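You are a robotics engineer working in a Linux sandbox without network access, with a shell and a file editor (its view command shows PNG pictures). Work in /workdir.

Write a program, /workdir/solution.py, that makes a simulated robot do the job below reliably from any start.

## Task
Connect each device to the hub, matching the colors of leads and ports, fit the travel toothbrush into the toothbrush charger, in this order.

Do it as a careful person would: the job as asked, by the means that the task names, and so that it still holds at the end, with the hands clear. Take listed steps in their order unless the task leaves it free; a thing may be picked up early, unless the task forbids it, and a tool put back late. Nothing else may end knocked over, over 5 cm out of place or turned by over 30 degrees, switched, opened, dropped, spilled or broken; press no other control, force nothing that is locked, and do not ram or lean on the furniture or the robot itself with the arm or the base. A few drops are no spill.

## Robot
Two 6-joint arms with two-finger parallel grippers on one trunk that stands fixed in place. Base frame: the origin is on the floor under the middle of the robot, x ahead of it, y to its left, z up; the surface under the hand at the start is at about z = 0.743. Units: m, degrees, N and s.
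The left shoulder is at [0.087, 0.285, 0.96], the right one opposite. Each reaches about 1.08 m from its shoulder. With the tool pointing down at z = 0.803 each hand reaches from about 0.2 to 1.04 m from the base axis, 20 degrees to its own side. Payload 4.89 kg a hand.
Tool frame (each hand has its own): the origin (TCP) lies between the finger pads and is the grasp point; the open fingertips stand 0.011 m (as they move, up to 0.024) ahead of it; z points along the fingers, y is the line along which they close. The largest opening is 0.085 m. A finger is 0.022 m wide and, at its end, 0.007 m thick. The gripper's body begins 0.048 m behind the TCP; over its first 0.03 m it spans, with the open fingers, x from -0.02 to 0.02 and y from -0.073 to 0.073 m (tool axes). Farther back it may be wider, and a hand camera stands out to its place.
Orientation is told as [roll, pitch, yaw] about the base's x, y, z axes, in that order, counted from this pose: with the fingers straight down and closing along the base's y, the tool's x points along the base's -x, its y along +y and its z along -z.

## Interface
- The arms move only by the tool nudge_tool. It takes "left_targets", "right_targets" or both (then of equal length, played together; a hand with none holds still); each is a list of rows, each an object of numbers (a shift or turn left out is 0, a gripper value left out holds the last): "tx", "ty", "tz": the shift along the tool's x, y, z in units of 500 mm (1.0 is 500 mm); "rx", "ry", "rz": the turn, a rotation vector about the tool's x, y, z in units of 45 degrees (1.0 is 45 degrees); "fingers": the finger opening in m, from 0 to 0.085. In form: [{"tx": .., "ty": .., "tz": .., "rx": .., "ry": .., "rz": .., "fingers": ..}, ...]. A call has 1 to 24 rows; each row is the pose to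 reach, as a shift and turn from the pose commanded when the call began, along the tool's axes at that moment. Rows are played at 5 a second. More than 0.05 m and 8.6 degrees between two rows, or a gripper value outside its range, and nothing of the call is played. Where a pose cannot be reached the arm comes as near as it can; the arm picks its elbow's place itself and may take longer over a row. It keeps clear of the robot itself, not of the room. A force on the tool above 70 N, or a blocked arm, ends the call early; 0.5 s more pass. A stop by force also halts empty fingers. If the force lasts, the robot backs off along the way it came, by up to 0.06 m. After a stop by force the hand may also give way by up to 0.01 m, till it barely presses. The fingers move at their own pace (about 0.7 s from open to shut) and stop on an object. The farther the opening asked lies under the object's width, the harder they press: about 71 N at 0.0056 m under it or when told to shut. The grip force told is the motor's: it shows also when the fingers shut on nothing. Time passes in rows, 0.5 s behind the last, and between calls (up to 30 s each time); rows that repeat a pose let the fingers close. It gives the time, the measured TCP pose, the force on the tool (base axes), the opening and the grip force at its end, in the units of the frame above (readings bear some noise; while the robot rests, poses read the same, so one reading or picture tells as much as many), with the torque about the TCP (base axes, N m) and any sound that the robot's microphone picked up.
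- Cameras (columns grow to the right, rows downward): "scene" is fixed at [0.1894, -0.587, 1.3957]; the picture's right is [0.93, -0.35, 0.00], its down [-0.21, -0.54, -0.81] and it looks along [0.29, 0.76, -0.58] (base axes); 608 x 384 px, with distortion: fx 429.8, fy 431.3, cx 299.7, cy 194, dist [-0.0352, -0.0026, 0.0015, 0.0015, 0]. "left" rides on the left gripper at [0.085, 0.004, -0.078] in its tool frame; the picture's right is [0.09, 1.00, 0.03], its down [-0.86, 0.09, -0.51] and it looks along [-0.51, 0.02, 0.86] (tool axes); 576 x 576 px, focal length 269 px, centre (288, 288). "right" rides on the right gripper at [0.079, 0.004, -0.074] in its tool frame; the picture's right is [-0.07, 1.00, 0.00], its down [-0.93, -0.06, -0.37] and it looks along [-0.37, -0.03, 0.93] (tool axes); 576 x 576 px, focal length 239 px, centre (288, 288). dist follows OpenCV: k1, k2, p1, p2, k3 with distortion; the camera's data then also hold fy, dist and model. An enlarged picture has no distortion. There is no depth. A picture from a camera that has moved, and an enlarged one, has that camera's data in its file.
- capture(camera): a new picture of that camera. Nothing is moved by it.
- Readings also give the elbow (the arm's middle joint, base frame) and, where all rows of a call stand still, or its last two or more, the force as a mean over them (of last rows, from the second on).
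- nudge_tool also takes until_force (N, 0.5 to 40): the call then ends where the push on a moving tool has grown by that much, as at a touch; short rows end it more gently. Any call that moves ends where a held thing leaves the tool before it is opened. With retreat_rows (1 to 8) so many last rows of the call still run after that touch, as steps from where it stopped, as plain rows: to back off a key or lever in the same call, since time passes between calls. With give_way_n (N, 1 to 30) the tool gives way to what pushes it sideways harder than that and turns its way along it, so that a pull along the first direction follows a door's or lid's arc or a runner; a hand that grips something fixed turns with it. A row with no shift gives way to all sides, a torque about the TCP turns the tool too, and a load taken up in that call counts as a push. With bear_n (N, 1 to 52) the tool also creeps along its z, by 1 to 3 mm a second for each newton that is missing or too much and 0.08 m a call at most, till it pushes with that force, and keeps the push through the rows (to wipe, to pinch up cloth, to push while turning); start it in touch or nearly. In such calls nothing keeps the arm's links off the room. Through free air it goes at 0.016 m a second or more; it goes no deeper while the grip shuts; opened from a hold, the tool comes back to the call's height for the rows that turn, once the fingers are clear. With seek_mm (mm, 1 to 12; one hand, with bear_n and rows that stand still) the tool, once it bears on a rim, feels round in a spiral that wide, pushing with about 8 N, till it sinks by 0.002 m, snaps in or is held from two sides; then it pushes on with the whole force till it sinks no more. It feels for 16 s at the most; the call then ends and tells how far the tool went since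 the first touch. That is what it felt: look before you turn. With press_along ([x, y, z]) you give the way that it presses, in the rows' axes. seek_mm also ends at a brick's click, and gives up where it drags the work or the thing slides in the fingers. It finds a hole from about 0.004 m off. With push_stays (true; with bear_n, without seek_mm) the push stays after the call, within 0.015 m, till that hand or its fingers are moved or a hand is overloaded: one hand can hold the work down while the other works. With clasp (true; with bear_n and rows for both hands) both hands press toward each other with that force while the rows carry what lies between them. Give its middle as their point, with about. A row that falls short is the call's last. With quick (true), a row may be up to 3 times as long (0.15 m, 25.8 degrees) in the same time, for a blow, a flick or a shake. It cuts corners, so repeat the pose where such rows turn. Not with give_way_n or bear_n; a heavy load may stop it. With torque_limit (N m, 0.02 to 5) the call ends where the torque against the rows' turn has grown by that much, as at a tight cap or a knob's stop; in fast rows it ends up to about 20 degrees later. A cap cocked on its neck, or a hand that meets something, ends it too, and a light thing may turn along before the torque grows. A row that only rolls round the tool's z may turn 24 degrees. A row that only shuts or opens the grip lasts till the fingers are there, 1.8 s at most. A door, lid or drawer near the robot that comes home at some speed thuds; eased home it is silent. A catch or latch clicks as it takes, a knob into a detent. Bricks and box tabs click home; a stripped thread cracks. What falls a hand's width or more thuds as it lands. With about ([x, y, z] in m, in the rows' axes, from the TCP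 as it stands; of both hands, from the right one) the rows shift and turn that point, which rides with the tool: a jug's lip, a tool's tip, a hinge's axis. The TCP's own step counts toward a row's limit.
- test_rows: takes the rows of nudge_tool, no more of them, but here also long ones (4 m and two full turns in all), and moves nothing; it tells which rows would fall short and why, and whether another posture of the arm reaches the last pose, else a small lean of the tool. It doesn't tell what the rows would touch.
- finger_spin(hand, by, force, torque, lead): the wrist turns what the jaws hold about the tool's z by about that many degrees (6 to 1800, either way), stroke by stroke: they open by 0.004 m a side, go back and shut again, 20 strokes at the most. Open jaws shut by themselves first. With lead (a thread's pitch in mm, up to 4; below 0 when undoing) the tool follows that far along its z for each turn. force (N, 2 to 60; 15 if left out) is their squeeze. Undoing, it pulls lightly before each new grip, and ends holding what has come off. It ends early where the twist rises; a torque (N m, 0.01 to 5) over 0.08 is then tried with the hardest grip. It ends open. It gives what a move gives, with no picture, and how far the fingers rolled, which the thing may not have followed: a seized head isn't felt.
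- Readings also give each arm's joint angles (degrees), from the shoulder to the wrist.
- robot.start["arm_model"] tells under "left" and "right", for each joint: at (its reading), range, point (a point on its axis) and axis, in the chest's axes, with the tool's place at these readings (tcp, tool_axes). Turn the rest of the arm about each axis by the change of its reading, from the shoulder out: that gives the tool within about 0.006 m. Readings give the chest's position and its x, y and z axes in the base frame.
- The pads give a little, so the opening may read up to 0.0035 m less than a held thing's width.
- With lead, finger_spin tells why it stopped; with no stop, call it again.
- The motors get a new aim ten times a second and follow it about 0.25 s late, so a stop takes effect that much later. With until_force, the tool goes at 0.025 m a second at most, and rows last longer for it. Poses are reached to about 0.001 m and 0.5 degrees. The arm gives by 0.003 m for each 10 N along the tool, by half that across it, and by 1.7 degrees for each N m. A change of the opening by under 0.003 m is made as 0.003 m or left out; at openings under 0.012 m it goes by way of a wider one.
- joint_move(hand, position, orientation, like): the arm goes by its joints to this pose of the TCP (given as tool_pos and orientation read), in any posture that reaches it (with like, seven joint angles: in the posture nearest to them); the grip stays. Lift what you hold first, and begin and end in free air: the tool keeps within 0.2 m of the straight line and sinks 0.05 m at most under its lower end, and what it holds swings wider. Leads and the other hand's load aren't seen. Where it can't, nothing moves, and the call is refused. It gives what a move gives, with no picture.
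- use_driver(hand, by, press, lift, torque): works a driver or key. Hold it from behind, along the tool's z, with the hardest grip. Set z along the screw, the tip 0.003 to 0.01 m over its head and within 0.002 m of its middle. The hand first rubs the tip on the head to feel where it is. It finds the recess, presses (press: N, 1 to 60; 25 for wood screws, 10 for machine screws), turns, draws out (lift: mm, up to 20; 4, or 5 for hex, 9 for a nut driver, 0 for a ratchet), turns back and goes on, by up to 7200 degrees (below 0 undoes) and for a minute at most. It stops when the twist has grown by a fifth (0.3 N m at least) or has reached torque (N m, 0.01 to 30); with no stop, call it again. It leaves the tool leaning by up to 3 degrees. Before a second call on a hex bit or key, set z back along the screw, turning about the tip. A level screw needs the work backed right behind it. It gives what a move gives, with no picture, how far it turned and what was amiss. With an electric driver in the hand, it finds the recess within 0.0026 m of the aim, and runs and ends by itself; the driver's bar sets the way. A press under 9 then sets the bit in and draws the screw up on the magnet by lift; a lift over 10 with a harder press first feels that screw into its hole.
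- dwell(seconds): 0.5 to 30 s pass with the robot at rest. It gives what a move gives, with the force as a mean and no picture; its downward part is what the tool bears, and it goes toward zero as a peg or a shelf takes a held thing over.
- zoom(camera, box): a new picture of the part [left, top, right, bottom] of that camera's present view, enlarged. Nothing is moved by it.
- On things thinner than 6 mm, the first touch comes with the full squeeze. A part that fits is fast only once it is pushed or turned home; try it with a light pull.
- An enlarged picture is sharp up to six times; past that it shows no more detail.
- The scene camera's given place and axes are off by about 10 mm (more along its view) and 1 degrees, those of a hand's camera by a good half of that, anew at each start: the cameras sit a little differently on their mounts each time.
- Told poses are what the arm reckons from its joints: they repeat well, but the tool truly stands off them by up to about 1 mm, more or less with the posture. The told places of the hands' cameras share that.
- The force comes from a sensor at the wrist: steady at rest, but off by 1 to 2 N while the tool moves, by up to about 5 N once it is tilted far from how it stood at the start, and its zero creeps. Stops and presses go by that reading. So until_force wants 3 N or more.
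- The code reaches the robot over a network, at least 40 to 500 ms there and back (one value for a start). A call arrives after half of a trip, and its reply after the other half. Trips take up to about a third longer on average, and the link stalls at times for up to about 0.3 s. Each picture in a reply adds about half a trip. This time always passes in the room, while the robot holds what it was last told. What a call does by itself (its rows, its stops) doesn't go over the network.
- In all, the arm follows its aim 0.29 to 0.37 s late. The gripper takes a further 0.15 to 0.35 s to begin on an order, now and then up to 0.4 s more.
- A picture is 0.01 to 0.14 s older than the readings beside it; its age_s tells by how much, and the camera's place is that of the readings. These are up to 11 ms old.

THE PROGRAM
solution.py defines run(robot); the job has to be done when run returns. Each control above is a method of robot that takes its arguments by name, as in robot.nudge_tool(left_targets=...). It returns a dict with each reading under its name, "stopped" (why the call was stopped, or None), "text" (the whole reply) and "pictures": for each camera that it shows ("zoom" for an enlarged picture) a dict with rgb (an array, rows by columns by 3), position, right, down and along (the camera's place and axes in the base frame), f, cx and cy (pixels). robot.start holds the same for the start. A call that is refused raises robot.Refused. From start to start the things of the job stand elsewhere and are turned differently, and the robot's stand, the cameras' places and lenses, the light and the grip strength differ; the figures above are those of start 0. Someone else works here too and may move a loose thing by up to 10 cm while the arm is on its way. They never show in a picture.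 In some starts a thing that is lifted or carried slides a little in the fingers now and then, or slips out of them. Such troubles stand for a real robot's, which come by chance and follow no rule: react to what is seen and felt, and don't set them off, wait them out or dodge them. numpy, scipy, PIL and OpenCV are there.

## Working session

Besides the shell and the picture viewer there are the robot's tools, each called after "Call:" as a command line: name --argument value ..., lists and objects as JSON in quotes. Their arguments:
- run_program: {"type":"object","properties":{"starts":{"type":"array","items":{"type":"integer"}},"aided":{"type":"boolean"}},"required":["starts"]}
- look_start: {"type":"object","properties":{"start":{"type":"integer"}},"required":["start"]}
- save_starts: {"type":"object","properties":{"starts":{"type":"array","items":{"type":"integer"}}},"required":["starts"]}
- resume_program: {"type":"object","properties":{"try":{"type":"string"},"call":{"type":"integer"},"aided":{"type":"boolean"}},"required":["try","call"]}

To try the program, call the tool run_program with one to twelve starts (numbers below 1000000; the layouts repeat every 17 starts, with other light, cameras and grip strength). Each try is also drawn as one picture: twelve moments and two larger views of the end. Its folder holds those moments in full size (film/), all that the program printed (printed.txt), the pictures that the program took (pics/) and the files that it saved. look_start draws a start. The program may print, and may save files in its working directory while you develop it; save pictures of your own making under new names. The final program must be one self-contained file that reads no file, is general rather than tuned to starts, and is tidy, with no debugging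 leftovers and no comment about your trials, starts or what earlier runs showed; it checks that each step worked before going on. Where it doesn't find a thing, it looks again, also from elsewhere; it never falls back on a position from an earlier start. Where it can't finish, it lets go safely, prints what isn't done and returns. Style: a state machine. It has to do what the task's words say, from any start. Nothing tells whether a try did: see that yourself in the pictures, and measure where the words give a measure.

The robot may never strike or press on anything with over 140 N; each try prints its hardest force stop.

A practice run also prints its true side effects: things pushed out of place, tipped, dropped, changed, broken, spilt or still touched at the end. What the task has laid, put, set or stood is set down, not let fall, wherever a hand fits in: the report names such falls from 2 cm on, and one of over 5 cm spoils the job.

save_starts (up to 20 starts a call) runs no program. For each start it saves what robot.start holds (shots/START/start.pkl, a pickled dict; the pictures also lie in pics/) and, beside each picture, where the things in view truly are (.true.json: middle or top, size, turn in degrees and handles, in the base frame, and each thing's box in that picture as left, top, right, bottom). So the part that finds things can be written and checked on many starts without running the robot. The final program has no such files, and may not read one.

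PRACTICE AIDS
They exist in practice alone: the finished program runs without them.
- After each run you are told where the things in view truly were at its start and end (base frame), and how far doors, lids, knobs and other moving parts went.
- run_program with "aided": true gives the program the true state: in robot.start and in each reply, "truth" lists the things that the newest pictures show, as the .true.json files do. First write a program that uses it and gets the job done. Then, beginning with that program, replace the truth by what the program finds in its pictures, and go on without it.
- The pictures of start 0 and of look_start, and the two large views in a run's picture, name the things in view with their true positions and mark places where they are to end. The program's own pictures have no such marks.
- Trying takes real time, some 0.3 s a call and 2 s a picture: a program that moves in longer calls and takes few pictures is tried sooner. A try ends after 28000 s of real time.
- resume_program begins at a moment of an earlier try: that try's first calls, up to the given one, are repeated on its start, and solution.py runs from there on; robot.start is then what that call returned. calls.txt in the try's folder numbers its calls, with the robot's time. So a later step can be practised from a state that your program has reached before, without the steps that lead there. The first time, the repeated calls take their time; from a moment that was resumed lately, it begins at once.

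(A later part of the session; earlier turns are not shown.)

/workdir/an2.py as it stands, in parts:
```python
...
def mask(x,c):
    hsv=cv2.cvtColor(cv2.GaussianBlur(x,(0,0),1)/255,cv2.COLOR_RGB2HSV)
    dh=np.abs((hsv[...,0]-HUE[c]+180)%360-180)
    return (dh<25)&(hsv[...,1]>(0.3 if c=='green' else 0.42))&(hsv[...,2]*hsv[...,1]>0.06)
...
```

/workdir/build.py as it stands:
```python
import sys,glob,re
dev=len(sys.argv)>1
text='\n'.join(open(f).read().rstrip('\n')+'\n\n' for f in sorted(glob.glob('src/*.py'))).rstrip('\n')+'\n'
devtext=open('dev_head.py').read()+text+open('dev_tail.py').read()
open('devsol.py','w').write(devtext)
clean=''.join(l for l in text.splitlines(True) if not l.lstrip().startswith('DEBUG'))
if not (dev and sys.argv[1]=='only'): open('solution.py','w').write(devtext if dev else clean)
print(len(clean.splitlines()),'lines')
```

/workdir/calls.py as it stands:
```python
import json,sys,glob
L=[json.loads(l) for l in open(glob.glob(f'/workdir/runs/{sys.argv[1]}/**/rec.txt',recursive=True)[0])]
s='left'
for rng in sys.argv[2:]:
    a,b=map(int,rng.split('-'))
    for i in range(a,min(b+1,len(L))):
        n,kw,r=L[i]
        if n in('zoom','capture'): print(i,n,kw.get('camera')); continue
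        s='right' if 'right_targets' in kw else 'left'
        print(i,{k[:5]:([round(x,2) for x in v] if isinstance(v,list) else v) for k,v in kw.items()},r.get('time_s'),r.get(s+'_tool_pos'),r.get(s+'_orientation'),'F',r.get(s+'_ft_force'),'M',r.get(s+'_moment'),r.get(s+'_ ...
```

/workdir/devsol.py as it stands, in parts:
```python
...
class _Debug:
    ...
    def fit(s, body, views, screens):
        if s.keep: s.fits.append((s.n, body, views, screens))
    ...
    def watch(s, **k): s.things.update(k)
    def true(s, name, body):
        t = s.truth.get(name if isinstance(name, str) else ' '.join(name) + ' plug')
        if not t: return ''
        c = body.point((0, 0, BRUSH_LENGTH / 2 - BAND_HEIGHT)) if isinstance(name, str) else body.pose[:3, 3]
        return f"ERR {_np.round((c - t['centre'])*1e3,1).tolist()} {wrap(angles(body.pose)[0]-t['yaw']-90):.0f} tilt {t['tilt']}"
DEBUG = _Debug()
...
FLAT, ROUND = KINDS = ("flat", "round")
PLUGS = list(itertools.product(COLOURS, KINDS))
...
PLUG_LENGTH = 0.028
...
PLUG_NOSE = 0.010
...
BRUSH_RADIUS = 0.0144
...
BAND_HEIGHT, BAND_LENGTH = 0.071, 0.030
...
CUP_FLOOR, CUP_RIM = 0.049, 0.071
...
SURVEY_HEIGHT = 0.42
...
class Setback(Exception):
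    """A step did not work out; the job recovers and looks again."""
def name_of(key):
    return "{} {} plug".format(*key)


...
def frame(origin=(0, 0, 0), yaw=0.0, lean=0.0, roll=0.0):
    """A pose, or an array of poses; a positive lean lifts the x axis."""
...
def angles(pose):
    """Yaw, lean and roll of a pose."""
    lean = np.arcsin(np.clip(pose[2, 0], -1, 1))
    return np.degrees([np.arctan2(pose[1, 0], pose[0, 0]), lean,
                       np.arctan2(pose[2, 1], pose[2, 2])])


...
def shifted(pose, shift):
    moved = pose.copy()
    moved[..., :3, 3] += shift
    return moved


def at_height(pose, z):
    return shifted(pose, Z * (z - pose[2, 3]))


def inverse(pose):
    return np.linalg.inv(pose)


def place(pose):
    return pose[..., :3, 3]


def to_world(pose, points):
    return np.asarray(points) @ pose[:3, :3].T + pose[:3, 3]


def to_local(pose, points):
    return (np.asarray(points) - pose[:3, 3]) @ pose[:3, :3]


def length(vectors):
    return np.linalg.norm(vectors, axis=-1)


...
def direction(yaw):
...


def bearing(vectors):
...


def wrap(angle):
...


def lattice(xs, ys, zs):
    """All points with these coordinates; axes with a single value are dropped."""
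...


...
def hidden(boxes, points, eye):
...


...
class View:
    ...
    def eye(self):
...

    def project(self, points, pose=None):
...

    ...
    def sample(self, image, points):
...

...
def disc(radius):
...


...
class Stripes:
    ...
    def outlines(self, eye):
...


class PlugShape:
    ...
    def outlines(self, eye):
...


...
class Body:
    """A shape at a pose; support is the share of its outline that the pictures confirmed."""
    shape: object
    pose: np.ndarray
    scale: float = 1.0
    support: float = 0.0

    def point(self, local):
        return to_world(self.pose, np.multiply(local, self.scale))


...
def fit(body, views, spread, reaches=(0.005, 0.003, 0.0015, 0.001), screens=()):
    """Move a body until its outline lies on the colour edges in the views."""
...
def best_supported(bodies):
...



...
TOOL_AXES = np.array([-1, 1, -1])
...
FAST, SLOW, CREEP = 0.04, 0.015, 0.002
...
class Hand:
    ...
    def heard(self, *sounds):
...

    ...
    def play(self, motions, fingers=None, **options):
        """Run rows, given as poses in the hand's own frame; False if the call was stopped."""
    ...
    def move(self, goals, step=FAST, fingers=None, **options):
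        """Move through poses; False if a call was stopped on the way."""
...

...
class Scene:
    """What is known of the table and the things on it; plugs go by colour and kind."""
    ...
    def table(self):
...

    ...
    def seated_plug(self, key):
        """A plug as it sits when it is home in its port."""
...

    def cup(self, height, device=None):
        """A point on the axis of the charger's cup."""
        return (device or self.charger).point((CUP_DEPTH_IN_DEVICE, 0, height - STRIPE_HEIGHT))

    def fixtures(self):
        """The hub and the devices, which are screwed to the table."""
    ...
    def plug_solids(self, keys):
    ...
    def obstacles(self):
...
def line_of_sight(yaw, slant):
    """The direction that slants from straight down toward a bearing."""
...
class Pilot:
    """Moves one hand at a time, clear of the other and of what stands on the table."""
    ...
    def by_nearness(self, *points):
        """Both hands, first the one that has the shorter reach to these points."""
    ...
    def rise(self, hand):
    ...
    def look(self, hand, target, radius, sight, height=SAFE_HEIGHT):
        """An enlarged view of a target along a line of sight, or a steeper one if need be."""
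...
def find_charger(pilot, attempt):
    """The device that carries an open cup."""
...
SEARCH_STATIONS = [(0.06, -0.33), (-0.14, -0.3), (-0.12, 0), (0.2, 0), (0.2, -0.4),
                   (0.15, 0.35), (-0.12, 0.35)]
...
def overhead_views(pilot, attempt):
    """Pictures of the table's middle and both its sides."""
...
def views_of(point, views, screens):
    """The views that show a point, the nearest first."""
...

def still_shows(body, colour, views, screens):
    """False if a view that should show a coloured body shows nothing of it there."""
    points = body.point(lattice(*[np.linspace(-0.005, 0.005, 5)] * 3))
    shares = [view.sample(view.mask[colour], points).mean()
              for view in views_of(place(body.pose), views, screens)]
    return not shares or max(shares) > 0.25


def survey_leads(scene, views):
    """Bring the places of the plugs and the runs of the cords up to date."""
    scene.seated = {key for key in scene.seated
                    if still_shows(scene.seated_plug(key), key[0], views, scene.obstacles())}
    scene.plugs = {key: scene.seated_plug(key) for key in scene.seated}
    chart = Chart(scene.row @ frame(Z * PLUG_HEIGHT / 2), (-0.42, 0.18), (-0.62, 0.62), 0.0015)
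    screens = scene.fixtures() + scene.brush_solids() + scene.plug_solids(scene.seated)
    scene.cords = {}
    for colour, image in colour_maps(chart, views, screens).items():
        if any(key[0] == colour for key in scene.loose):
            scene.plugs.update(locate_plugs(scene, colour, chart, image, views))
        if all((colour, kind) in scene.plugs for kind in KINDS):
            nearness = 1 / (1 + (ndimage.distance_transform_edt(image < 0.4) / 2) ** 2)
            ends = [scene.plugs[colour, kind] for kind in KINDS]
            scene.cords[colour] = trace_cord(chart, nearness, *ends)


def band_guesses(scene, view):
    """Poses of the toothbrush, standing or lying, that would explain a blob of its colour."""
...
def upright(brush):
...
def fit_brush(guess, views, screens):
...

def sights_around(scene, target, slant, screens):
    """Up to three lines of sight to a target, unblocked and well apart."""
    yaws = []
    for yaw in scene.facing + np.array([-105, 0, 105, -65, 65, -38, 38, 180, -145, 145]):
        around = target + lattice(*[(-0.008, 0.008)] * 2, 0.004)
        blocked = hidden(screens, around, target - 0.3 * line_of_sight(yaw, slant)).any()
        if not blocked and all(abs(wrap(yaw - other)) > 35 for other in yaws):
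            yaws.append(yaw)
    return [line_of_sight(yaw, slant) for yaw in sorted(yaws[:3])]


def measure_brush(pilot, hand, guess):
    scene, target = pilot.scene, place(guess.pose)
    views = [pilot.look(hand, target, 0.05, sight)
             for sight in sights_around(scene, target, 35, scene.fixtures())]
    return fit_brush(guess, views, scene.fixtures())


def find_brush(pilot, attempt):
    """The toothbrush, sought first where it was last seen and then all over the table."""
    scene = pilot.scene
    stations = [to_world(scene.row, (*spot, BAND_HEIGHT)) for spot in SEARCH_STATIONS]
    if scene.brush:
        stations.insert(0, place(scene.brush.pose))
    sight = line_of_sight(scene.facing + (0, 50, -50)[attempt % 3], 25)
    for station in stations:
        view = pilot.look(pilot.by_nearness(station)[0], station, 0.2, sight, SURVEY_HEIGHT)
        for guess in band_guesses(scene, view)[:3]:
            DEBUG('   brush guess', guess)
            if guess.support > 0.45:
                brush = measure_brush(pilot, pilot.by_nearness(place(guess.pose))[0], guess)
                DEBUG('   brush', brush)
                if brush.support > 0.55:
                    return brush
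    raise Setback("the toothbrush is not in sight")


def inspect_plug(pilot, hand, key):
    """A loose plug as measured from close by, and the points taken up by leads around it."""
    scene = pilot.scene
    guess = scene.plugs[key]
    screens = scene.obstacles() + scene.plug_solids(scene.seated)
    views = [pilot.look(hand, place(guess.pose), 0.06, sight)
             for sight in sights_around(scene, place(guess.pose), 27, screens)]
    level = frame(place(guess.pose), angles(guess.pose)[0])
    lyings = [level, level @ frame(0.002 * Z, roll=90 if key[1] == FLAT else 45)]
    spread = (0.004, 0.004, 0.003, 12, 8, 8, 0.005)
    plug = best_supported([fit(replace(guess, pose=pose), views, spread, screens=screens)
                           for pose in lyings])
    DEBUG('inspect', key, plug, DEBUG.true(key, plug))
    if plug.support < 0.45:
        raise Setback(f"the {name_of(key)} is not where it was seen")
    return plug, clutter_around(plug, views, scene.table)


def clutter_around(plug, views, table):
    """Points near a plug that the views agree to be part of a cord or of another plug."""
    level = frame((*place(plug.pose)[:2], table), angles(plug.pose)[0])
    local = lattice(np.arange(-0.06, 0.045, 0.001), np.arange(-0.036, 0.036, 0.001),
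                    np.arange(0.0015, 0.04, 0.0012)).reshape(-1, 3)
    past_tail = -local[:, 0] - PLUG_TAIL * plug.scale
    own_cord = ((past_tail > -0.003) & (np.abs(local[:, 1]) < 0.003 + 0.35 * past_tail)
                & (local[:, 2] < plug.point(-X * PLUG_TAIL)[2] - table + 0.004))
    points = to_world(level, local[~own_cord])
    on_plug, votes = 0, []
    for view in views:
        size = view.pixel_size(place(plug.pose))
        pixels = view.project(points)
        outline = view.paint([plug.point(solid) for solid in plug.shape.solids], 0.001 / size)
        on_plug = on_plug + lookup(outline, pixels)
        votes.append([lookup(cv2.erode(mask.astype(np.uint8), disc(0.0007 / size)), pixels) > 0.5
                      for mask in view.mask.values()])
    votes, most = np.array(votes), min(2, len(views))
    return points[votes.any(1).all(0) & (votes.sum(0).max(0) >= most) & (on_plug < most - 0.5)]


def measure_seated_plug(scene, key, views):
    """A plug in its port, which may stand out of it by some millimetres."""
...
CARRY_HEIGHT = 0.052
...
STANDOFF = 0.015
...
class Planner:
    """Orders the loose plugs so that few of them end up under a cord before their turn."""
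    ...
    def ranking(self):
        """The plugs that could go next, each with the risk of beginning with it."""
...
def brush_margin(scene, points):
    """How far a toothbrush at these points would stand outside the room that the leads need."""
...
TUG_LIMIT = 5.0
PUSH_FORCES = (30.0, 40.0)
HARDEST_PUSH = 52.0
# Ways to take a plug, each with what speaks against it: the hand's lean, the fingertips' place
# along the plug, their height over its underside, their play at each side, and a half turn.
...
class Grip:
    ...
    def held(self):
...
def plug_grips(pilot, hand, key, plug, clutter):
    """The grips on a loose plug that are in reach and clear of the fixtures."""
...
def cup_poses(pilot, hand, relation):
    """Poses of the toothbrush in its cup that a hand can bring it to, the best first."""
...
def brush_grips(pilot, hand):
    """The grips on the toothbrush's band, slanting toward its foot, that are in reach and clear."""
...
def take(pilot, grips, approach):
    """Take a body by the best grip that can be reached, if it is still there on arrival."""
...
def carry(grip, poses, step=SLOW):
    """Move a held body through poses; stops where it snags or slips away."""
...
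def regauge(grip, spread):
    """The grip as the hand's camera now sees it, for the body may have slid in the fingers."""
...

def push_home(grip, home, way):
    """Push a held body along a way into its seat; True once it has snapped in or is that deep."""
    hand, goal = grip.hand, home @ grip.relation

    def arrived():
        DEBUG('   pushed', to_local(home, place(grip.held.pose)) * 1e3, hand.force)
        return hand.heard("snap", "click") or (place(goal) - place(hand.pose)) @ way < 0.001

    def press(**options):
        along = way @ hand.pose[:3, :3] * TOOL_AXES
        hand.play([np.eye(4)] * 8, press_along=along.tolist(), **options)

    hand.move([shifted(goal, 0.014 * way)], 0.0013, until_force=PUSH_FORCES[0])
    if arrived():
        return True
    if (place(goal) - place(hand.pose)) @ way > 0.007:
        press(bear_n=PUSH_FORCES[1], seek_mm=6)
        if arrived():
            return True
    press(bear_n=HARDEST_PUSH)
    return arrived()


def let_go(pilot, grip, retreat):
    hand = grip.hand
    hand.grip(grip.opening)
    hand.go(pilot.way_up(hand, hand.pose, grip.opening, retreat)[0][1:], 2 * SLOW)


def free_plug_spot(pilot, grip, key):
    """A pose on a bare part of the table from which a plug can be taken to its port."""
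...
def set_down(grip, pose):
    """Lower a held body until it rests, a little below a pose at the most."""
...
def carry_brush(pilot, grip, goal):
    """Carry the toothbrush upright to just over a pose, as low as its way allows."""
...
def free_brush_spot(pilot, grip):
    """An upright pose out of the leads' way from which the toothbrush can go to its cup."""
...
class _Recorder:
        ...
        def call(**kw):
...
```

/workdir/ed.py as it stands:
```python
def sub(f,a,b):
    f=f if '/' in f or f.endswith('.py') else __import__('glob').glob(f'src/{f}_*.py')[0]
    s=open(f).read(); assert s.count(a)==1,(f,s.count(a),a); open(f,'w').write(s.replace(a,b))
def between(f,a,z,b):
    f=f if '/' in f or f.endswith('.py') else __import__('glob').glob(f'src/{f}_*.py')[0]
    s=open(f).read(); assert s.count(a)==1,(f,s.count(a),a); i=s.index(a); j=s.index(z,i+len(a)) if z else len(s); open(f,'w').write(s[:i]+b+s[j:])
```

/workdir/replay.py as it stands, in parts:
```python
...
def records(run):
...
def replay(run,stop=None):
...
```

```bash
cd /workdir && python3 - <<'E'
from ed import *
between('6','def still_shows','def survey_leads','''def still_shows(body, views, screens):
    """False if the views that should show a coloured body show little of it there."""
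    shares = []
    for view in views_of(place(body.pose), views, screens):
        colour, outline = body.shape.outlines(to_local(body.pose, view.eye) / body.scale)[0]
        polygon = view.project(body.point(outline)).round().astype(np.int32)
        inside = cv2.fillPoly(np.zeros(view.grey.shape, np.uint8), [polygon], 1)
        inside = cv2.erode(inside, disc(1)) > 0
        if inside.sum() > 20:
            shares.append(view.mask[colour][inside].mean())
    DEBUG('   shows', shares)
    return not shares or max(shares) > 0.3


''')
sub('6','still_shows(scene.seated_plug(key), key[0], views, scene.obstacles())','still_shows(scene.seated_plug(key), views, scene.obstacles())')
between('6','def sights_around','def inspect_plug','''def sights_around(scene, target, slant, screens):
    """Two or three lines of sight to a target, well apart and as little blocked as can be."""
    around = target + lattice(*[(-0.008, 0, 0.008)] * 2, 0.004)
    blocked = {yaw: hidden(screens, around, target - 0.3 * line_of_sight(yaw, slant)).mean()
               for yaw in scene.facing + np.array([-105, 0, 105, -65, 65, -38, 38, 180, -145, 145])}
    yaws = []
    for yaw in sorted(blocked, key=blocked.get):
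        wanted = len(yaws) < (2 if blocked[yaw] else 3)
        if wanted and all(abs(wrap(yaw - other)) > 35 for other in yaws):
            yaws.append(yaw)
    return [line_of_sight(yaw, slant) for yaw in sorted(yaws)]


def handle_contrast(brush, views):
    """How much brighter than its surroundings the place of the toothbrush's thick end is."""
    axis = np.outer(np.linspace(0.006, 0.034, 12) - BAND_HEIGHT, Z)
    contrast = 0
    for view in views:
        across = BRUSH_RADIUS * direction(bearing(to_local(brush.pose, view.eye)) + 90)
        for offset, weight in ((-1.5, -1), (-0.65, 1), (0.65, 1), (1.5, -1)):
            contrast += weight * view.sample(view.grey, brush.point(axis + offset * across)).mean()
    return contrast


def measure_brush(pilot, guess):
    scene, target = pilot.scene, place(guess.pose)
    views = [pilot.look(pilot.by_nearness(target)[0], target, 0.05 if upright(guess) else 0.09, sight)
             for sight in sights_around(scene, target, 35, scene.fixtures())]
    brush = fit_brush(guess, views, scene.fixtures())
    DEBUG('   brush', brush)
    if upright(brush):
        return brush
    flipped = replace(brush, pose=brush.pose @ frame(roll=180))
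    DEBUG('   ends', handle_contrast(brush, views), handle_contrast(flipped, views))
    return max(brush, flipped, key=lambda body: handle_contrast(body, views))


def brush_candidates(pilot, attempt):
    """Where the toothbrush may be: as last known, then as seen near there and all over the table."""
    scene = pilot.scene
    stations = [to_world(scene.row, (*spot, BAND_HEIGHT)) for spot in SEARCH_STATIONS]
    if scene.brush:
        yield scene.brush
        stations.insert(0, place(scene.brush.pose))
    sight = line_of_sight(scene.facing + (0, 50, -50)[attempt % 3], 25)
    for station in stations:
        view = pilot.look(pilot.by_nearness(station)[0], station, 0.2, sight, SURVEY_HEIGHT)
        yield from [guess for guess in band_guesses(scene, view)[:3] if guess.support > 0.4]


def find_brush(pilot, attempt):
    for guess in brush_candidates(pilot, attempt):
        DEBUG('   brush guess', guess)
        brush = measure_brush(pilot, guess)
        if brush.support > 0.55:
            return brush
    raise Setback("the toothbrush is not in sight")


''')
between('6','def inspect_plug','def clutter_around','''def inspect_plug(pilot, hand, key):
    """A loose plug as measured from close by, and the points taken up by leads around it."""
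    scene = pilot.scene
    guess, home = scene.plugs[key], scene.seated_plug(key).pose
    screens = scene.obstacles() + scene.plug_solids(scene.seated)
    views = [pilot.look(hand, place(guess.pose), 0.06, sight)
             for sight in sights_around(scene, place(guess.pose), 27, screens)]
    level = frame(place(guess.pose), angles(guess.pose)[0])
    poses = [level, level @ frame(0.002 * Z, roll=90 if key[1] == FLAT else 45)]
    if length(place(level)[:2] - place(home)[:2]) < 0.03:
        poses += [home, home @ frame(-0.006 * X)]
    spread = (0.004, 0.004, 0.003, 12, 8, 8, 0.005)
    plug = best_supported([fit(replace(guess, pose=pose), views, spread, screens=screens)
                           for pose in poses])
    DEBUG('inspect', key, plug, DEBUG.true(key, plug))
    if plug.support < 0.45:
        raise Setback(f"the {name_of(key)} is not where it was seen")
    return plug, clutter_around(plug, views, scene.table)


''')
sub('4','''    def cup(self, height, device=None):''','''    def in_port(self, key, plug):
        """Whether a plug has its nose in its port, home or not."""
        out, *aside = to_local(self.seated_plug(key).pose, plug.point(X * PLUG_LENGTH / 2))
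        return length(aside) < 0.003 and out > PLUG_LENGTH / 2 - PLUG_NOSE

    def cup(self, height, device=None):''')
between('8','def push_home','def let_go','''def push_home(grip, home, way):
    """Push a held body along a way into its seat; True once it has snapped in or is that deep."""
    hand, goal = grip.hand, home @ grip.relation

    def short_by():
        DEBUG('   pushed', to_local(home, place(grip.held.pose)) * 1e3, hand.force)
        return (place(goal) - place(hand.pose)) @ way

    def press(force, **options):
        along = way @ hand.pose[:3, :3] * TOOL_AXES
        hand.play([np.eye(4)] * 6, bear_n=force, press_along=along.tolist(), **options)

    hand.move([shifted(goal, 0.004 * way)], 0.0013, until_force=TOUCH_FORCE)
    snapped = hand.heard("snap", "click")
    for force in PUSH_FORCES:
        if not snapped:
            press(force, **({"seek_mm": 6} if short_by() > 0.008 else {}))
            snapped = hand.heard("snap", "click")
    press(1.0)
    return short_by() < 0.0015 or snapped


''')
sub('8','PUSH_FORCES = (30.0, 40.0)\nHARDEST_PUSH = 52.0\n','TOUCH_FORCE = 8.0\nPUSH_FORCES = (25.0, 40.0, 52.0)\n')
E
cat > src/9_job.py <<'E'
# ---------------------------------------------------------------------------- state machine

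MOST_TRIES = 8
MOST_STEPS = 200
SEATED_GAP = 0.0008
BRUSH = "toothbrush"


class State(Enum):
    FIND_HUB = auto()
    CALIBRATE = auto()
    FIND_DEVICES = auto()
    FIND_BRUSH = auto()
    SURVEY = auto()
    CHOOSE = auto()
    PICK_PLUG = auto()
    CARRY_PLUG = auto()
    PUSH_PLUG = auto()
    LAY_PLUG = auto()
    CHECK_PORTS = auto()
    PICK_BRUSH = auto()
    PARK_BRUSH = auto()
    SEAT_BRUSH = auto()
    RECOVER = auto()
    FINISH = auto()
    DONE = auto()


class Job:
    """Each state is a method of the same name that does a step, checks it and names the next."""

    def __init__(self, robot):
        self.troubles = (Setback, robot.Refused)
        self.scene = Scene()
        self.pilot = Pilot(robot, self.scene)
        self.setbacks = Counter()
        self.picks = Counter()
        self.previous = None
        self.key = None
        self.grip = None
        DEBUG.watch(scene=self.scene, pilot=self.pilot, job=self)

    def run(self):
        state = State.FIND_HUB
        for step in itertools.count():
            worn_out = step > MOST_STEPS or self.setbacks[state] >= MOST_TRIES
            if worn_out and (self.grip is None or state is State.RECOVER):
                state = State.FINISH
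            DEBUG('==', state.name, self.key if 'PLUG' in state.name else '')
            try:
                following = getattr(self, state.name.lower())()
            except self.troubles as trouble:
                print(f"{state.name}: {trouble}")
                DEBUG('!! SETBACK', state.name, trouble)
                self.setbacks[state] += 1
                following = State.DONE if state is State.FINISH else State.RECOVER
            if following is State.DONE:
                return
            self.previous, state = state, following

    def find_hub(self):
        self.scene.hub = None
        tries = self.setbacks[State.FIND_HUB] + self.setbacks[State.CALIBRATE]
        self.scene.hub = find_hub(self.pilot, tries)
        return State.CALIBRATE

    def calibrate(self):
        first, second = self.pilot.hands
        self.scene.hub = calibrate(self.pilot, first)
        second.bias += place(self.scene.hub.pose) - place(calibrate(self.pilot, second).pose)
        DEBUG('hub', self.scene.hub, 'bias', second.bias * 1e3)
        if length(second.bias) > 0.006:
            raise Setback("the two hands disagree about the hub")
        return State.FIND_DEVICES

    def find_devices(self):
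        find_devices(self.pilot, self.setbacks[State.FIND_DEVICES])
        self.scene.charger = find_charger(self.pilot, self.setbacks[State.FIND_DEVICES])
        return State.FIND_BRUSH

    def find_brush(self):
        self.scene.brush = find_brush(self.pilot, self.setbacks[State.FIND_BRUSH])
        DEBUG('brush', DEBUG.true('travel toothbrush', self.scene.brush))
        return State.SURVEY

    def survey(self):
        scene = self.scene
        views = overhead_views(self.pilot, self.setbacks[State.CHOOSE])
        just_seen = self.previous is State.FIND_BRUSH
        if not (just_seen or still_shows(scene.brush, views, scene.fixtures())):
            return State.FIND_BRUSH
        survey_leads(scene, views)
        DEBUG.survey(scene, views)
        return State.CHOOSE

    def choose(self):
        scene = self.scene
        if not scene.loose:
            return State.CHECK_PORTS
        DEBUG('   brush margin', brush_margin(scene, place(scene.brush.pose))[0])
        in_the_way = brush_margin(scene, place(scene.brush.pose))[0] < 0
        if in_the_way and self.picks[BRUSH] < 3 and not self.brush_is_home():
            return State.PICK_BRUSH
        ranks = {key: risk + 0.4 * self.picks[key] for key, risk in Planner(scene).ranking().items()
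                 if self.picks[key] < MOST_TRIES}
        DEBUG('ranks', ranks)
        if not ranks:
            raise Setback("no loose plug can be found and taken")
        self.key = min(ranks, key=ranks.get)
        return State.PICK_PLUG

    def pick_plug(self):
        scene, key = self.scene, self.key
        self.picks[key] += 1
        hands = self.pilot.by_nearness(place(scene.plugs[key].pose),
                                       place(scene.seated_plug(key).pose))
        plug, clutter = inspect_plug(self.pilot, hands[0], key)
        DEBUG.watch(plug=plug, clutter=clutter)
        grips = [replace(grip, cost=grip.cost + 2 * rank) for rank, hand in enumerate(hands)
                 for grip in plug_grips(self.pilot, hand, key, plug, clutter)]
        self.grip = take(self.pilot, grips, 0.03)
        if scene.in_port(key, plug):
            return State.PUSH_PLUG
        return State.CARRY_PLUG if self.grip.direct else State.LAY_PLUG

    def carry_plug(self):
        before = self.scene.seated_plug(self.key).pose @ frame(-X * STANDOFF)
        carry_plug(self.pilot, self.grip, before, CARRY_HEIGHT)
        self.grip = regauge(self.grip, (0.001, 0.0002, 0.001, 0.3, 1.5, 0.3, 0.003))
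        carry(self.grip, [before], CREEP)
        return State.PUSH_PLUG

    def push_plug(self):
        key, hand = self.key, self.grip.hand
        home = self.scene.seated_plug(key).pose
        if not push_home(self.grip, home, home[:3, 0]):
            hand.move([home @ frame(-X * STANDOFF) @ self.grip.relation], CREEP)
            raise Setback(f"the {name_of(key)} did not go home")
        self.release(0.03)
        if not self.check_port(key, hand):
            raise Setback(f"the {name_of(key)} does not sit right in its port")
        return State.SURVEY

    def lay_plug(self):
        spot = free_plug_spot(self.pilot, self.grip, self.key)
        carry_plug(self.pilot, self.grip, shifted(spot, 0.01 * Z), CARRY_HEIGHT)
        set_down(self.grip, spot)
        self.release(0.03)
        return State.SURVEY

    def check_ports(self):
        scene = self.scene
        for key in sorted(PLUGS, key=lambda key: -scene.seated_plug(key).pose[1, 3]):
            if not self.check_port(key, self.pilot.by_nearness(place(scene.plugs[key].pose))[0]):
                raise Setback(f"the {name_of(key)} has come out of its port")
        return State.FINISH if self.brush_is_home() else State.PICK_BRUSH

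    def pick_brush(self):
        scene = self.scene
        self.picks[BRUSH] += 1
        hands = self.pilot.by_nearness(place(scene.brush.pose))
        grips = [replace(grip, cost=grip.cost + 2 * rank) for rank, hand in enumerate(hands)
                 for grip in brush_grips(self.pilot, hand)]
        self.grip = take(self.pilot, grips, 0.07)
        return State.SEAT_BRUSH if self.grip.direct and not scene.loose else State.PARK_BRUSH

    def park_brush(self):
        spot = free_brush_spot(self.pilot, self.grip)
        self.grip = carry_brush(self.pilot, self.grip, spot)
        carry(self.grip, [shifted(spot, 0.008 * Z)])
        set_down(self.grip, spot)
        self.scene.brush = replace(self.scene.brush, pose=spot)
        self.release(0.07)
        return State.FIND_BRUSH

    def seat_brush(self):
        home = cup_poses(self.pilot, self.grip.hand, self.grip.relation)[0]
        self.grip = carry_brush(self.pilot, self.grip, home)
        carry(self.grip, [shifted(home, Z * (CUP_RIM - CUP_FLOOR + 0.005))], CREEP)
        set_down(self.grip, home)
        DEBUG('   lowered', to_local(home, place(self.grip.held.pose)) * 1e3, self.grip.hand.force)
        if not push_home(self.grip, home, -Z):
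            raise Setback("the toothbrush did not go into its charger")
        self.scene.brush = replace(self.scene.brush, pose=home)
        self.release(0.07)
        return State.FIND_BRUSH

    def recover(self):
        if self.grip and self.grip.holds:
            if self.previous in (State.CARRY_PLUG, State.PUSH_PLUG):
                return State.LAY_PLUG
            if self.previous is State.SEAT_BRUSH:
                return State.PARK_BRUSH
            set_down(self.grip, at_height(self.grip.held.pose, self.scene.table))
        if self.grip:
            self.release(0.03)
        if self.scene.charger:
            return State.FIND_BRUSH
        return State.FIND_DEVICES if self.previous is State.FIND_DEVICES else State.FIND_HUB

    def finish(self):
        for key in self.scene.loose:
            print(f"Not done: the {name_of(key)} is not in its port.")
        if not self.brush_is_home():
            print("Not done: the toothbrush is not in its charger.")
        if self.grip:
            self.release(0.03)
        for hand in self.pilot.hands:
            self.pilot.rise(hand)
        return State.DONE

    def check_port(self, key, hand):
        """Look whether a plug sits home in its port, and note it."""
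        scene, home = self.scene, self.scene.seated_plug(key).pose
        view = self.pilot.look(hand, place(home), 0.05, line_of_sight(scene.facing, 12))
        plug = measure_seated_plug(scene, key, [view])
        DEBUG('port', key, inverse(home) @ plug.pose, plug.support, 'home', DEBUG.true(key, scene.seated_plug(key)))
        scene.seated.discard(key)
        if plug.support > 0.35 and to_local(home, place(plug.pose))[0] > -SEATED_GAP:
            scene.seated.add(key)
        return key in scene.seated

    def brush_is_home(self):
        brush = self.scene.brush
        if brush is None:
            return False
        miss = brush.point(-Z * BAND_HEIGHT) - self.scene.cup(CUP_FLOOR)
        DEBUG('   brush miss', miss * 1e3)
        return length(miss[:2]) < 0.008 and abs(miss[2]) < 0.003

    def release(self, retreat):
        grip, self.grip = self.grip, None
        let_go(self.pilot, grip, retreat)


def run(robot):
    Job(robot).run()
E
sed -i 's/^MOST_STEPS = 200/MOST_STEPS = 70/' src/9_job.py; python3 build.py dev && timeout 600 python3 t3.py 2>&1 | tail -5
```

```text
1888 lines
[0 0s] 1657 576 [-9.8, 0.0, 22.2] ylr [-0.0, 24.1, -0.0] 0 True 0.06382 0.6759
[0 0s] 1657 576 [-9.8, 0.0, 22.2] ylr [-0.0, 24.1, -0.0] 0 True 0.07948 1.261
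[0 0s] [387.3, 219.1, 737.1] ylr [2.5, 0.0, 0.0]
[0 0s] 14 <[687.9, -239.4, 798.6] ylr [-117.5, -0.0, 0.0] sc 0.952 sup 0.50> 2 True 0.009119 [582.5, 242.6, 845.7] ylr [2.5, 0.0, 0.0] [639.7, -290.4, 798.2] ylr [-37.5, -0.0, 0.0]
[0 0s] 82 <[687.9, -239.4, 798.6] ylr [17.5, 0.0, 0.0] sc 0.952 sup 0.50> 0.25 True 0.01041 [582.5, 242.6, 845.7] ylr [2.5, 0.0, 0.0] [697.1, -227.8, 798.2] ylr [42.5, 0.0, 0.0]
```

Call:
run_program --starts '[2,4,9]' --aided true

```text
start 2: the program ran to its end; ended at 900 s after 421 calls; force stops 0; side effects: none; picture: runs/013_start2/film.png
truly, at the start (base frame, m): green lead middle [0.478, 0.273, 0.751]; green flat plug middle [0.641, 0.334, 0.754], turned -99.0 degrees; green round plug middle [0.532, 0.179, 0.755], turned -76.0 degrees; orange lead middle [0.463, -0.22, 0.751]; orange flat plug middle [0.562, -0.129, 0.754], turned -96.0 degrees; orange round plug middle [0.581, -0.281, 0.755], turned -62.0 degrees; blue lead middle [0.505, 0.109, 0.751]; blue flat plug middle [0.602, 0.223, 0.754], turned -80.0 degrees; blue round plug middle [0.637, 0.036, 0.755], turned -80.0 degrees; travel toothbrush middle [0.714, -0.3, 0.838], turned -74.0 degrees; toothbrush charger top [0.745, 0.2, 0.798], turned -88.0 degrees
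truly, at the end (base frame, m): green lead middle [0.603, 0.071, 0.772]; green flat plug middle [0.707, 0.023, 0.773], turned -88.0 degrees; green round plug middle [0.695, 0.198, 0.775], turned -87.0 degrees; orange lead middle [0.632, 0.162, 0.767]; orange flat plug middle [0.705, 0.069, 0.772], turned -89.0 degrees; orange round plug middle [0.689, 0.327, 0.775], turned -85.0 degrees; blue lead middle [0.633, -0.024, 0.764]; blue flat plug middle [0.709, -0.023, 0.772], turned -89.0 degrees; blue round plug middle [0.71, -0.162, 0.775], turned -88.0 degrees; travel toothbrush middle [0.714, -0.3, 0.838], turned -74.0 degrees; toothbrush charger top [0.745, 0.2, 0.798], turned -88.0 degrees
PUSH_PLUG: the blue round plug does not sit right in its port
PUSH_PLUG: the blue round plug did not go home
PUSH_PLUG: the green round plug does not sit right in its port
PUSH_PLUG: the green round plug does not sit right in its port
CARRY_PLUG: the left hand was stopped in row 3 (left hand): the force on the tool changed by as much as was asked; the commanded pose now lies on the row's line, as far along as the tool got
PUSH_PLUG: the green round plug does not sit right in its port
Not done: the toothbrush is not in its charger.

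start 4: the program ran to its end; ended at 811 s after 362 calls; force stops 0; side effects: none; picture: runs/013_start4/film.png
truly, at the start (base frame, m): green lead middle [0.321, 0.315, 0.735]; green flat plug middle [0.478, 0.371, 0.741], turned -91.0 degrees; green round plug middle [0.394, 0.216, 0.741], turned -114.0 degrees; orange lead middle [0.419, -0.057, 0.737]; orange flat plug middle [0.568, -0.034, 0.742], turned -122.0 degrees; orange round plug middle [0.471, -0.197, 0.741], turned -121.0 degrees; blue lead middle [0.435, 0.071, 0.738]; blue flat plug middle [0.488, 0.213, 0.741], turned -59.0 degrees; blue round plug middle [0.584, 0.049, 0.741], turned -59.0 degrees; travel toothbrush middle [0.611, -0.127, 0.818], turned -74.0 degrees; toothbrush charger top [0.653, 0.332, 0.78], turned -87.0 degrees
truly, at the end (base frame, m): green lead middle [0.529, 0.209, 0.745]; green flat plug middle [0.611, 0.154, 0.762], turned -88.0 degrees; green round plug middle [0.606, 0.329, 0.759], turned -86.0 degrees; orange lead middle [0.512, 0.299, 0.762]; orange flat plug middle [0.608, 0.207, 0.762], turned -87.0 degrees; orange round plug middle [0.599, 0.459, 0.76], turned -87.0 degrees; blue lead middle [0.502, 0.03, 0.745]; blue flat plug middle [0.614, 0.101, 0.762], turned -86.0 degrees; blue round plug middle [0.626, -0.03, 0.76], turned -87.0 degrees; travel toothbrush middle [0.653, 0.332, 0.864], turned -86.0 degrees; toothbrush charger top [0.653, 0.332, 0.78], turned -87.0 degrees
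SEAT_BRUSH: the right hand was stopped in row 8 (right hand): the held thing left the tool; the commanded pose is now the measured one

start 9: the program ran to its end; ended at 732 s after 305 calls; force stops 0; side effects: none; picture: runs/013_start9/film.png
truly, at the start (base frame, m): green lead middle [0.457, 0.155, 0.736]; green flat plug middle [0.521, 0.268, 0.74], turned -61.0 degrees; green round plug middle [0.608, 0.145, 0.74], turned -67.0 degrees; orange lead middle [0.302, -0.157, 0.733]; orange flat plug middle [0.427, -0.022, 0.74], turned -55.0 degrees; orange round plug middle [0.389, -0.249, 0.74], turned -70.0 degrees; blue lead middle [0.385, -0.05, 0.736]; blue flat plug middle [0.52, 0.04, 0.74], turned -88.0 degrees; blue round plug middle [0.462, -0.079, 0.74], turned -50.0 degrees; travel toothbrush middle [0.725, -0.361, 0.818], turned -94.0 degrees; toothbrush charger top [0.677, 0.09, 0.78], turned -95.0 degrees
truly, at the end (base frame, m): green lead middle [0.547, 0.052, 0.748]; green flat plug middle [0.612, -0.079, 0.76], turned -97.0 degrees; green round plug middle [0.63, 0.095, 0.759], turned -95.0 degrees; orange lead middle [0.544, 0.083, 0.746]; orange flat plug middle [0.616, -0.03, 0.76], turned -95.0 degrees; orange round plug middle [0.642, 0.224, 0.759], turned -95.0 degrees; blue lead middle [0.484, -0.184, 0.744]; blue flat plug middle [0.607, -0.128, 0.76], turned -96.0 degrees; blue round plug middle [0.595, -0.263, 0.759], turned -96.0 degrees; travel toothbrush middle [0.678, 0.091, 0.865], turned -155.0 degrees; toothbrush charger top [0.677, 0.09, 0.78], turned -95.0 degrees
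```

```bash
cd /workdir && cat > lg <<'E'
#!/bin/bash
# lg RUN FROM TO [extra exclusion regex]
awk -v a=$2 -v b=$3 '{n=substr($1,2)+0; if(n>=a&&n<=b)print}' runs/$1/log.txt | grep -Ev "cand|brush guess|shows|== (SURVEY|CHOOSE|RECOVER|CARRY_PLUG|PUSH_PLUG|FIND_BRUSH)|brush margin|ranks${4:+|$4}" | sed -E 's/the force on the tool changed.*/force/; s/ ylr//g; s/ [0-9]+s\]/]/; s/, /,/g; s/ tilt 90//' | cut -c1-200
E
chmod +x lg; grep -n 'SETBACK' runs/013_start2/log.txt | cut -c1-80; ./lg 013_start2 80 330 'brush|hover|survey|carry route'
```

```text
44:[109 196s] !! SETBACK PUSH_PLUG the blue round plug does not sit right in its
111:[164 318s] !! SETBACK PUSH_PLUG the blue round plug did not go home
186:[224 471s] !! SETBACK PUSH_PLUG the green round plug does not sit right in i
223:[256 530s] !! SETBACK PUSH_PLUG the green round plug does not sit right in i
287:[309 662s] !! SETBACK CARRY_PLUG the left hand was stopped in row 3 (left ha
319:[335 716s] !! SETBACK PUSH_PLUG the green round plug does not sit right in i
[85] == PICK_PLUG (blue round)
[91] inspect (blue round) <[636.6,34.8,754.8] [9.9,-0.2,0.6] sc 1.017 sup 0.86> ERR [-0.4,-1.2,-0.2] -0
[91] grip right [-10.2,-0.0,21.3] [-0.0,25.2,0.0] open 0.02522 direct True cost 0 gap 0.07581
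[96] closed 0.0136 for 0.01322 force [0.4,-0.2,-0.3] [0.1,0.0,0.3] [-0.4,0.2,-0.1]
[99] regauge [0.4,-0.2,-0.8] [0.1,1.1,-0.1] 0.5114
[101]    >> stopped in row 9 (right hand): force
[101]    pushed [-8.15,-0.1,-0.54] [-0.5,0.4,0.0]
[102]    >> the right tool went since the first touch: [0.0066,0.0017,0.0049]
[102]    >> stopped in row 6 (right hand): it sank and bears again,or is held from two sides; the commanded pose is now the measured one
[102]    pushed [-4.61,1.11,3.44] [-1.6,-0.1,-0.3]
[103]    pushed [-4.07,1.51,3.78] [-40.5,-4.8,8.7]
[105]    pushed [-4.01,1.38,3.16] [-0.8,0.2,2.3]
[109] port (blue round) [-3.3,1.0,0.1] [-1.8,-1.0,-0.1] 0.9335 home ERR [3.9,-2.0,-5.0] 1 tilt 80
[109] !! SETBACK PUSH_PLUG the blue round plug does not sit right in its port
[120] == PICK_PLUG (orange flat)
[126] inspect (orange flat) <[561.7,-130.0,753.7] [-5.6,-0.0,0.9] sc 0.922 sup 0.93> ERR [-0.3,-1.0,-0.3] 0
[126] grip left [-10.2,0.0,22.1] [0.0,25.0,-0.0] open 0.02767 direct True cost 0 gap 0.1297
[131] closed 0.0156 for 0.01567 force [-0.5,-1.2,0.4] [0.1,0.0,0.5] [0.0,0.1,0.4]
[134] regauge [0.3,-0.2,0.4] [0.2,0.4,-0.0] 0.668
[136]    >> stopped in row 11 (left hand): force
[136]    pushed [-5.53,0.04,-0.03] [0.0,-0.8,-0.1]
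[137]    >> heard: snap
[138]    pushed [0.6337,0.029,0.0523] [-1.2,-0.9,-0.8]
[142] port (orange flat) [0.1,0.0,-0.0] [-0.2,0.2,-0.1] 0.904 home ERR [-0.1,-0.7,-0.0] 0
[147] == PICK_PLUG (blue round)
[153] inspect (blue round) <[705.7,-162.2,777.8] [0.6,-9.3,1.1] sc 1.018 sup 0.94> ERR [-0.3,-1.2,-0.2] -0 tilt 81
[153] grip right [-13.4,0.0,19.4] [0.0,34.3,0.0] open 0.02523 direct True cost 0 gap 0.01316
[158] closed 0.0136 for 0.01323 force [-0.6,1.1,-0.2] [0.1,0.6,-0.1] [-0.2,0.0,-0.5]
[159]    >> stopped in row 9 (right hand): force
[159]    pushed [-4.38,0.66,3.02] [-2.5,1.2,0.1]
[160]    pushed [-4.26,0.77,3.23] [-25.6,-3.1,2.0]
[161]    pushed [-4.04,0.87,3.43] [-40.5,-3.5,4.4]
[163]    pushed [-3.84,1.17,2.59] [-0.8,0.4,0.1]
[164] !! SETBACK PUSH_PLUG the blue round plug did not go home
[164] == LAY_PLUG (blue round)
[166]    >> stopped in row 12 (right hand): force
[173] == PICK_PLUG (blue flat)
[179] inspect (blue flat) <[596.5,213.2,754.1] [63.7,-0.4,-1.9] sc 0.914 sup 0.85> ERR [-0.5,-0.8,0.1] -0
[179] grip left [-10.3,0.0,21.9] [-0.0,25.4,-0.0] open 0.02754 direct True cost 0 gap 0.07841
[184] closed 0.0156 for 0.01554 force [-0.2,-0.1,0.1] [0.7,0.6,-0.2] [-0.2,-0.1,0.2]
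[187] regauge [0.9,-0.2,-0.6] [-0.0,1.2,0.0] 0.6094
[189]    >> stopped in row 11 (left hand): force
[189]    pushed [-5.73,0.24,-0.03] [-1.2,-0.8,0.2]
[190]    >> heard: snap
[191]    pushed [0.5749,0.2793,-0.0322] [-1.5,-1.1,-0.8]
[195] port (blue flat) [0.1,-0.1,-0.1] [-0.2,0.3,0.0] 0.9461 home ERR [-0.3,-1.0,-0.0] 0 tilt 89
[200] == PICK_PLUG (green round)
[206] inspect (green round) <[559.7,24.7,754.9] [-30.6,-2.5,0.6] sc 1.019 sup 0.89> ERR [-0.3,-1.3,-1.1] 0 tilt 88
[206] grip left [-14.2,-0.0,24.2] [-0.0,27.5,0.0] open 0.02525 direct True cost 4.423 gap 0.1252
[211] closed 0.0136 for 0.01325 force [-0.7,-0.9,0.3] [0.1,-0.5,0.5] [-0.1,-0.1,-0.4]
[214] regauge [0.4,-0.2,-0.2] [0.1,2.5,-0.1] 0.5551
[216]    >> stopped in row 9 (left hand): force
[216]    pushed [-8.27,0.22,-0.74] [-0.8,-0.8,-0.8]
[217]    >> the left tool went since the first touch: [0.0083,0.0003,0.0057]
[217]    >> stopped in row 6 (left hand): it sank and bears again,or is held from two sides; the commanded pose is now the measured one
[217]    pushed [-4.06,0.09,3.55] [-1.9,-0.4,0.0]
[218]    pushed [-3.79,0.09,4.21] [-40.8,2.4,8.5]
[220]    pushed [-3.77,0.09,3.59] [-1.5,-0.7,1.9]
[224] port (green round) [-3.3,-0.0,0.1] [0.5,-0.2,-0.2] 0.9381 home ERR [4.0,-1.0,-3.1] -1 tilt 85
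[224] !! SETBACK PUSH_PLUG the green round plug does not sit right in its port
[236] == PICK_PLUG (green round)
[242] inspect (green round) <[690.7,196.6,777.0] [2.4,-5.2,-0.2] sc 1.017 sup 0.93> ERR [-0.3,-1.4,-0.0] -1 tilt 85
[242] grip left [-12.0,0.0,20.3] [-0.0,30.2,0.0] open 0.02522 direct True cost 0 gap 0.01387
[247] closed 0.0132 for 0.01322 force [-0.9,-1.1,0.3] [-0.3,0.4,0.4] [0.2,0.1,-0.0]
[248]    >> stopped in row 5 (left hand): force
[248]    pushed [-4.28,0.18,2.7] [-3.9,-0.3,0.6]
[249]    pushed [-4.21,0.18,2.89] [-25.6,-0.8,2.2]
[250]    pushed [-2.13,0.03,2.83] [-38.1,0.4,4.5]
[252]    pushed [-1.9,0.02,2.4] [-1.5,-1.4,-0.2]
[256] port (green round) [-1.1,-0.1,0.0] [0.6,-0.2,-0.1] 0.9444 home ERR [2.0,-1.0,-2.1] -1 tilt 86
[256] !! SETBACK PUSH_PLUG the green round plug does not sit right in its port
[268] == PICK_PLUG (orange round)
[274] inspect (orange round) <[582.1,-260.1,754.5] [-60.4,0.1,-1.4] sc 1.025 sup 0.89> ERR [-0.9,-1.1,-0.5] -0
[274] grip left [-10.1,-0.0,21.4] [-0.0,24.9,-0.0] open 0.02533 direct True cost 0 gap 0.1027
[280] closed 0.0136 for 0.01333 force [-0.4,-1.3,1.2] [0.4,-0.3,0.2] [0.1,-0.2,-0.1]
[284] regauge [-0.0,-0.3,0.3] [0.1,0.6,0.1] 0.824
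[286]    >> stopped in row 10 (left hand): force
[286]    pushed [-7.14,0.0,0.57] [-0.7,-1.3,-0.2]
[287]    >> heard: snap
[288]    pushed [0.0173,0.313,0.6845] [-0.5,-1.0,2.7]
[292] port (orange round) [-0.1,-0.1,0.1] [0.2,-0.1,-0.2] 0.9301 home ERR [0.6,-1.3,-1.2] 0
[297] == PICK_PLUG (green flat)
[303] inspect (green flat) <[638.8,331.5,753.9] [-2.9,-0.3,1.7] sc 0.918 sup 0.86> ERR [-0.2,-0.5,-0.1] 0
[303] grip left [-13.3,-0.0,21.9] [0.0,25.3,0.0] open 0.0276 direct True cost 2.344 gap 0.06164
[308] closed 0.0156 for 0.0156 force [-0.8,-0.9,1.0] [-0.2,-0.5,0.0] [0.2,-0.1,0.2]
[309]    >> stopped in row 3 (left hand): force
[309] !! SETBACK CARRY_PLUG the left hand was stopped in row 3 (left hand): force
[309] == LAY_PLUG (green flat)
[311]    >> stopped in row 14 (left hand): force
[318] == PICK_PLUG (green round)
[324] inspect (green round) <[693.1,196.5,775.7] [2.6,-1.9,-0.0] sc 1.016 sup 0.94> ERR [0.1,-1.5,-0.3] -0 tilt 88
[324] grip left [-10.8,0.0,21.0] [0.0,26.9,0.0] open 0.02521 direct True cost 0 gap 0.01148
[329] closed 0.0136 for 0.01321 force [-1.8,1.8,1.1] [0.0,0.1,-0.4] [0.3,-0.1,0.0]
[330]    >> heard: snap
[330]    >> stopped in row 4 (left hand): force
```

```bash
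cd /workdir && python3 calls.py 013_start2 307-312; cat > pics.py <<'E'
# pics.py RUN cols size call...   : tile the pictures returned by these calls
import sys,cv2,numpy as np,replay
run,cols,size=sys.argv[1],int(sys.argv[2]),int(sys.argv[3])
want=set()
for a in sys.argv[4:]:
    r=list(map(int,a.split('-'))); want|=set(range(r[0],r[-1]+1))
ims=[]
for i,(n,kw,r) in enumerate(replay.records(run)):
    if i in want:
        for p in r['pictures'].values():
            im=cv2.resize(cv2.imread(p['file']),(size,size),interpolation=cv2.INTER_AREA); cv2.putText(im,str(i),(3,16),0,0.6,(0,255,255),2); ims.append(im)
while len(ims)%cols: ims.append(ims[0]*0)
cv2.imwrite('v/t.png',np.vstack([np.hstack(ims[k:k+cols]) for k in range(0,len(ims),cols)]))
E
python3 pics.py 013_start2 4 360 293-318; ls runs/013_start2/pics | wc -l;  ./lg 013_start4 240 400 'survey|port|carry route|miss' | tail -50
```

```text
307 {'left_': 10, 'until': 5.0} 657.8 [0.6254, 0.3316, 0.7758] [0.1, -24.9, -2.6] F [-0.9, -0.8, 0.9] M [0.09, -0.05, 0.08] 0.0272 
308 {'left_': 2} 659.5 [0.6254, 0.3316, 0.7758] [0.1, -24.9, -2.6] F [-0.8, -0.9, 1.0] M [0.1, -0.03, 0.08] 0.0156 
309 {'left_': 20, 'until': 5.0} 661.6 [0.6251, 0.3318, 0.798] [0.0, -24.9, -2.6] F [-3.1, -1.1, -1.4] M [0.15, 0.02, 0.07] 0.0156 stopped in row 3 (left hand): the force on the tool changed by as much as was asked; the commanded pose now li
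310 {'left_': 17, 'until': 5.0} 668.5 [0.612, 0.3788, 0.7867] [-0.3, -25.5, 2.3] F [-0.7, -1.2, 0.5] M [0.14, -0.04, 0.1] 0.0156 
311 {'left_': 17, 'until': 3.5} 671.9 [0.612, 0.3786, 0.7757] [-0.3, -25.5, 2.3] F [-0.2, -1.6, 1.2] M [0.18, 0.03, 0.12] 0.0156 stopped in row 14 (left hand): the force on the tool changed by as much as was asked; the commanded pose now l
312 {'left_': 2} 673.4 [0.612, 0.3786, 0.7757] [-0.3, -25.5, 2.3] F [-0.1, -1.6, 0.6] M [0.2, 0.05, 0.14] 0.028 
308
[245] == PICK_PLUG (orange round)
[250]    >> left hand out of reach,approached as far as the arm can: row 4 (row 4: the arm would meet the other arm; short by 0.008 m and 1.0 degrees)
[251] inspect (orange round) <[472.9,-158.2,740.7] [-72.8,0.2,0.7] sc 0.954 sup 0.95> ERR [-0.1,-0.2,-0.3] 0
[251] grip left [-10.1,0.0,21.7] [0.0,24.8,-0.0] open 0.02441 direct True cost 0 gap 0.1014
[254] hover [-0.1,-0.0,-0.2] [-0.2,0.4,-0.1] 0.9754
[256] closed 0.0124 for 0.01241 force [-1.2,0.6,1.5] [-0.4,-0.4,-0.1] [0.1,-0.3,-0.3]
[260] regauge [0.8,0.0,-0.3] [0.0,0.8,-0.1] 0.7669
[262]    >> stopped in row 12 (left hand): force
[262]    pushed [-4.74,-0.21,0.26] [-0.5,1.3,-0.6]
[263]    >> heard: snap
[264]    pushed [0.3782,-0.0032,0.1603] [-1.6,1.1,-0.1]
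[273] == CHECK_PORTS 
[286] == PICK_BRUSH 
[286] grip right [-8.7,0.0,6.8] [0.0,52.0,0.0] open 0.05527 direct True cost 0 gap 0.01389
[289] hover [-0.7,0.3,0.2] [-0.0,-0.2,0.0] 0.9501
[291] closed 0.0268 for 0.02727 force [0.5,1.9,1.3] [0.2,-0.3,0.3] [0.2,0.1,-0.1]
[291] == SEAT_BRUSH 
[291] brush route (2) gap 0.008789
[292]    >> stopped in row 8 (right hand): the held thing left the tool; the commanded pose is now the measured one
[292] !! SETBACK SEAT_BRUSH the right hand was stopped in row 8 (right hand): the held thing left the tool; the commanded pose is now the measured one
[300]    brush <[627.0,-179.1,801.2] [3.2,0.1,-0.2] sc 0.947 sup 0.82>
[300] brush ERR [-0.0,-0.1,-1.2] 0 tilt 0
[305] == CHECK_PORTS 
[318] == PICK_BRUSH 
[318] grip right [-8.7,0.0,6.8] [0.0,52.0,0.0] open 0.05527 direct True cost 0 gap 0.01385
[321] hover [-0.4,0.1,-0.0] [-0.0,-0.4,0.0] 0.9575
[323] closed 0.0268 for 0.02727 force [0.0,1.8,1.4] [0.6,0.2,-0.1] [0.0,0.0,-0.0]
[323] == SEAT_BRUSH 
[323] brush route (2) gap 0.008794
[327] regauge [-0.4,0.6,0.3] [-0.0,0.2,0.0] 0.6196
[330]    >> stopped in row 15 (right hand): force
[330]    lowered [-0.1795,-0.1784,-0.6343] [0.7,1.9,2.2]
[331]    pushed [-0.2083,-0.4417,-0.5447] [0.7,1.3,6.3]
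[332]    pushed [-0.6505,-0.1915,-0.5913] [1.2,0.0,25.5]
[333]    pushed [-1.0373,-0.5459,-0.5491] [0.8,-1.6,40.0]
[335]    pushed [-0.6502,0.0247,0.0868] [0.9,1.6,0.3]
[344]    brush <[653.5,332.0,846.7] [3.2,0.0,-0.1] sc 0.948 sup 0.86>
[344] brush ERR [0.5,0.1,-1.6] -1 tilt 0
[349] == CHECK_PORTS 
[362] == FINISH 
[362] cpu 68.18
```

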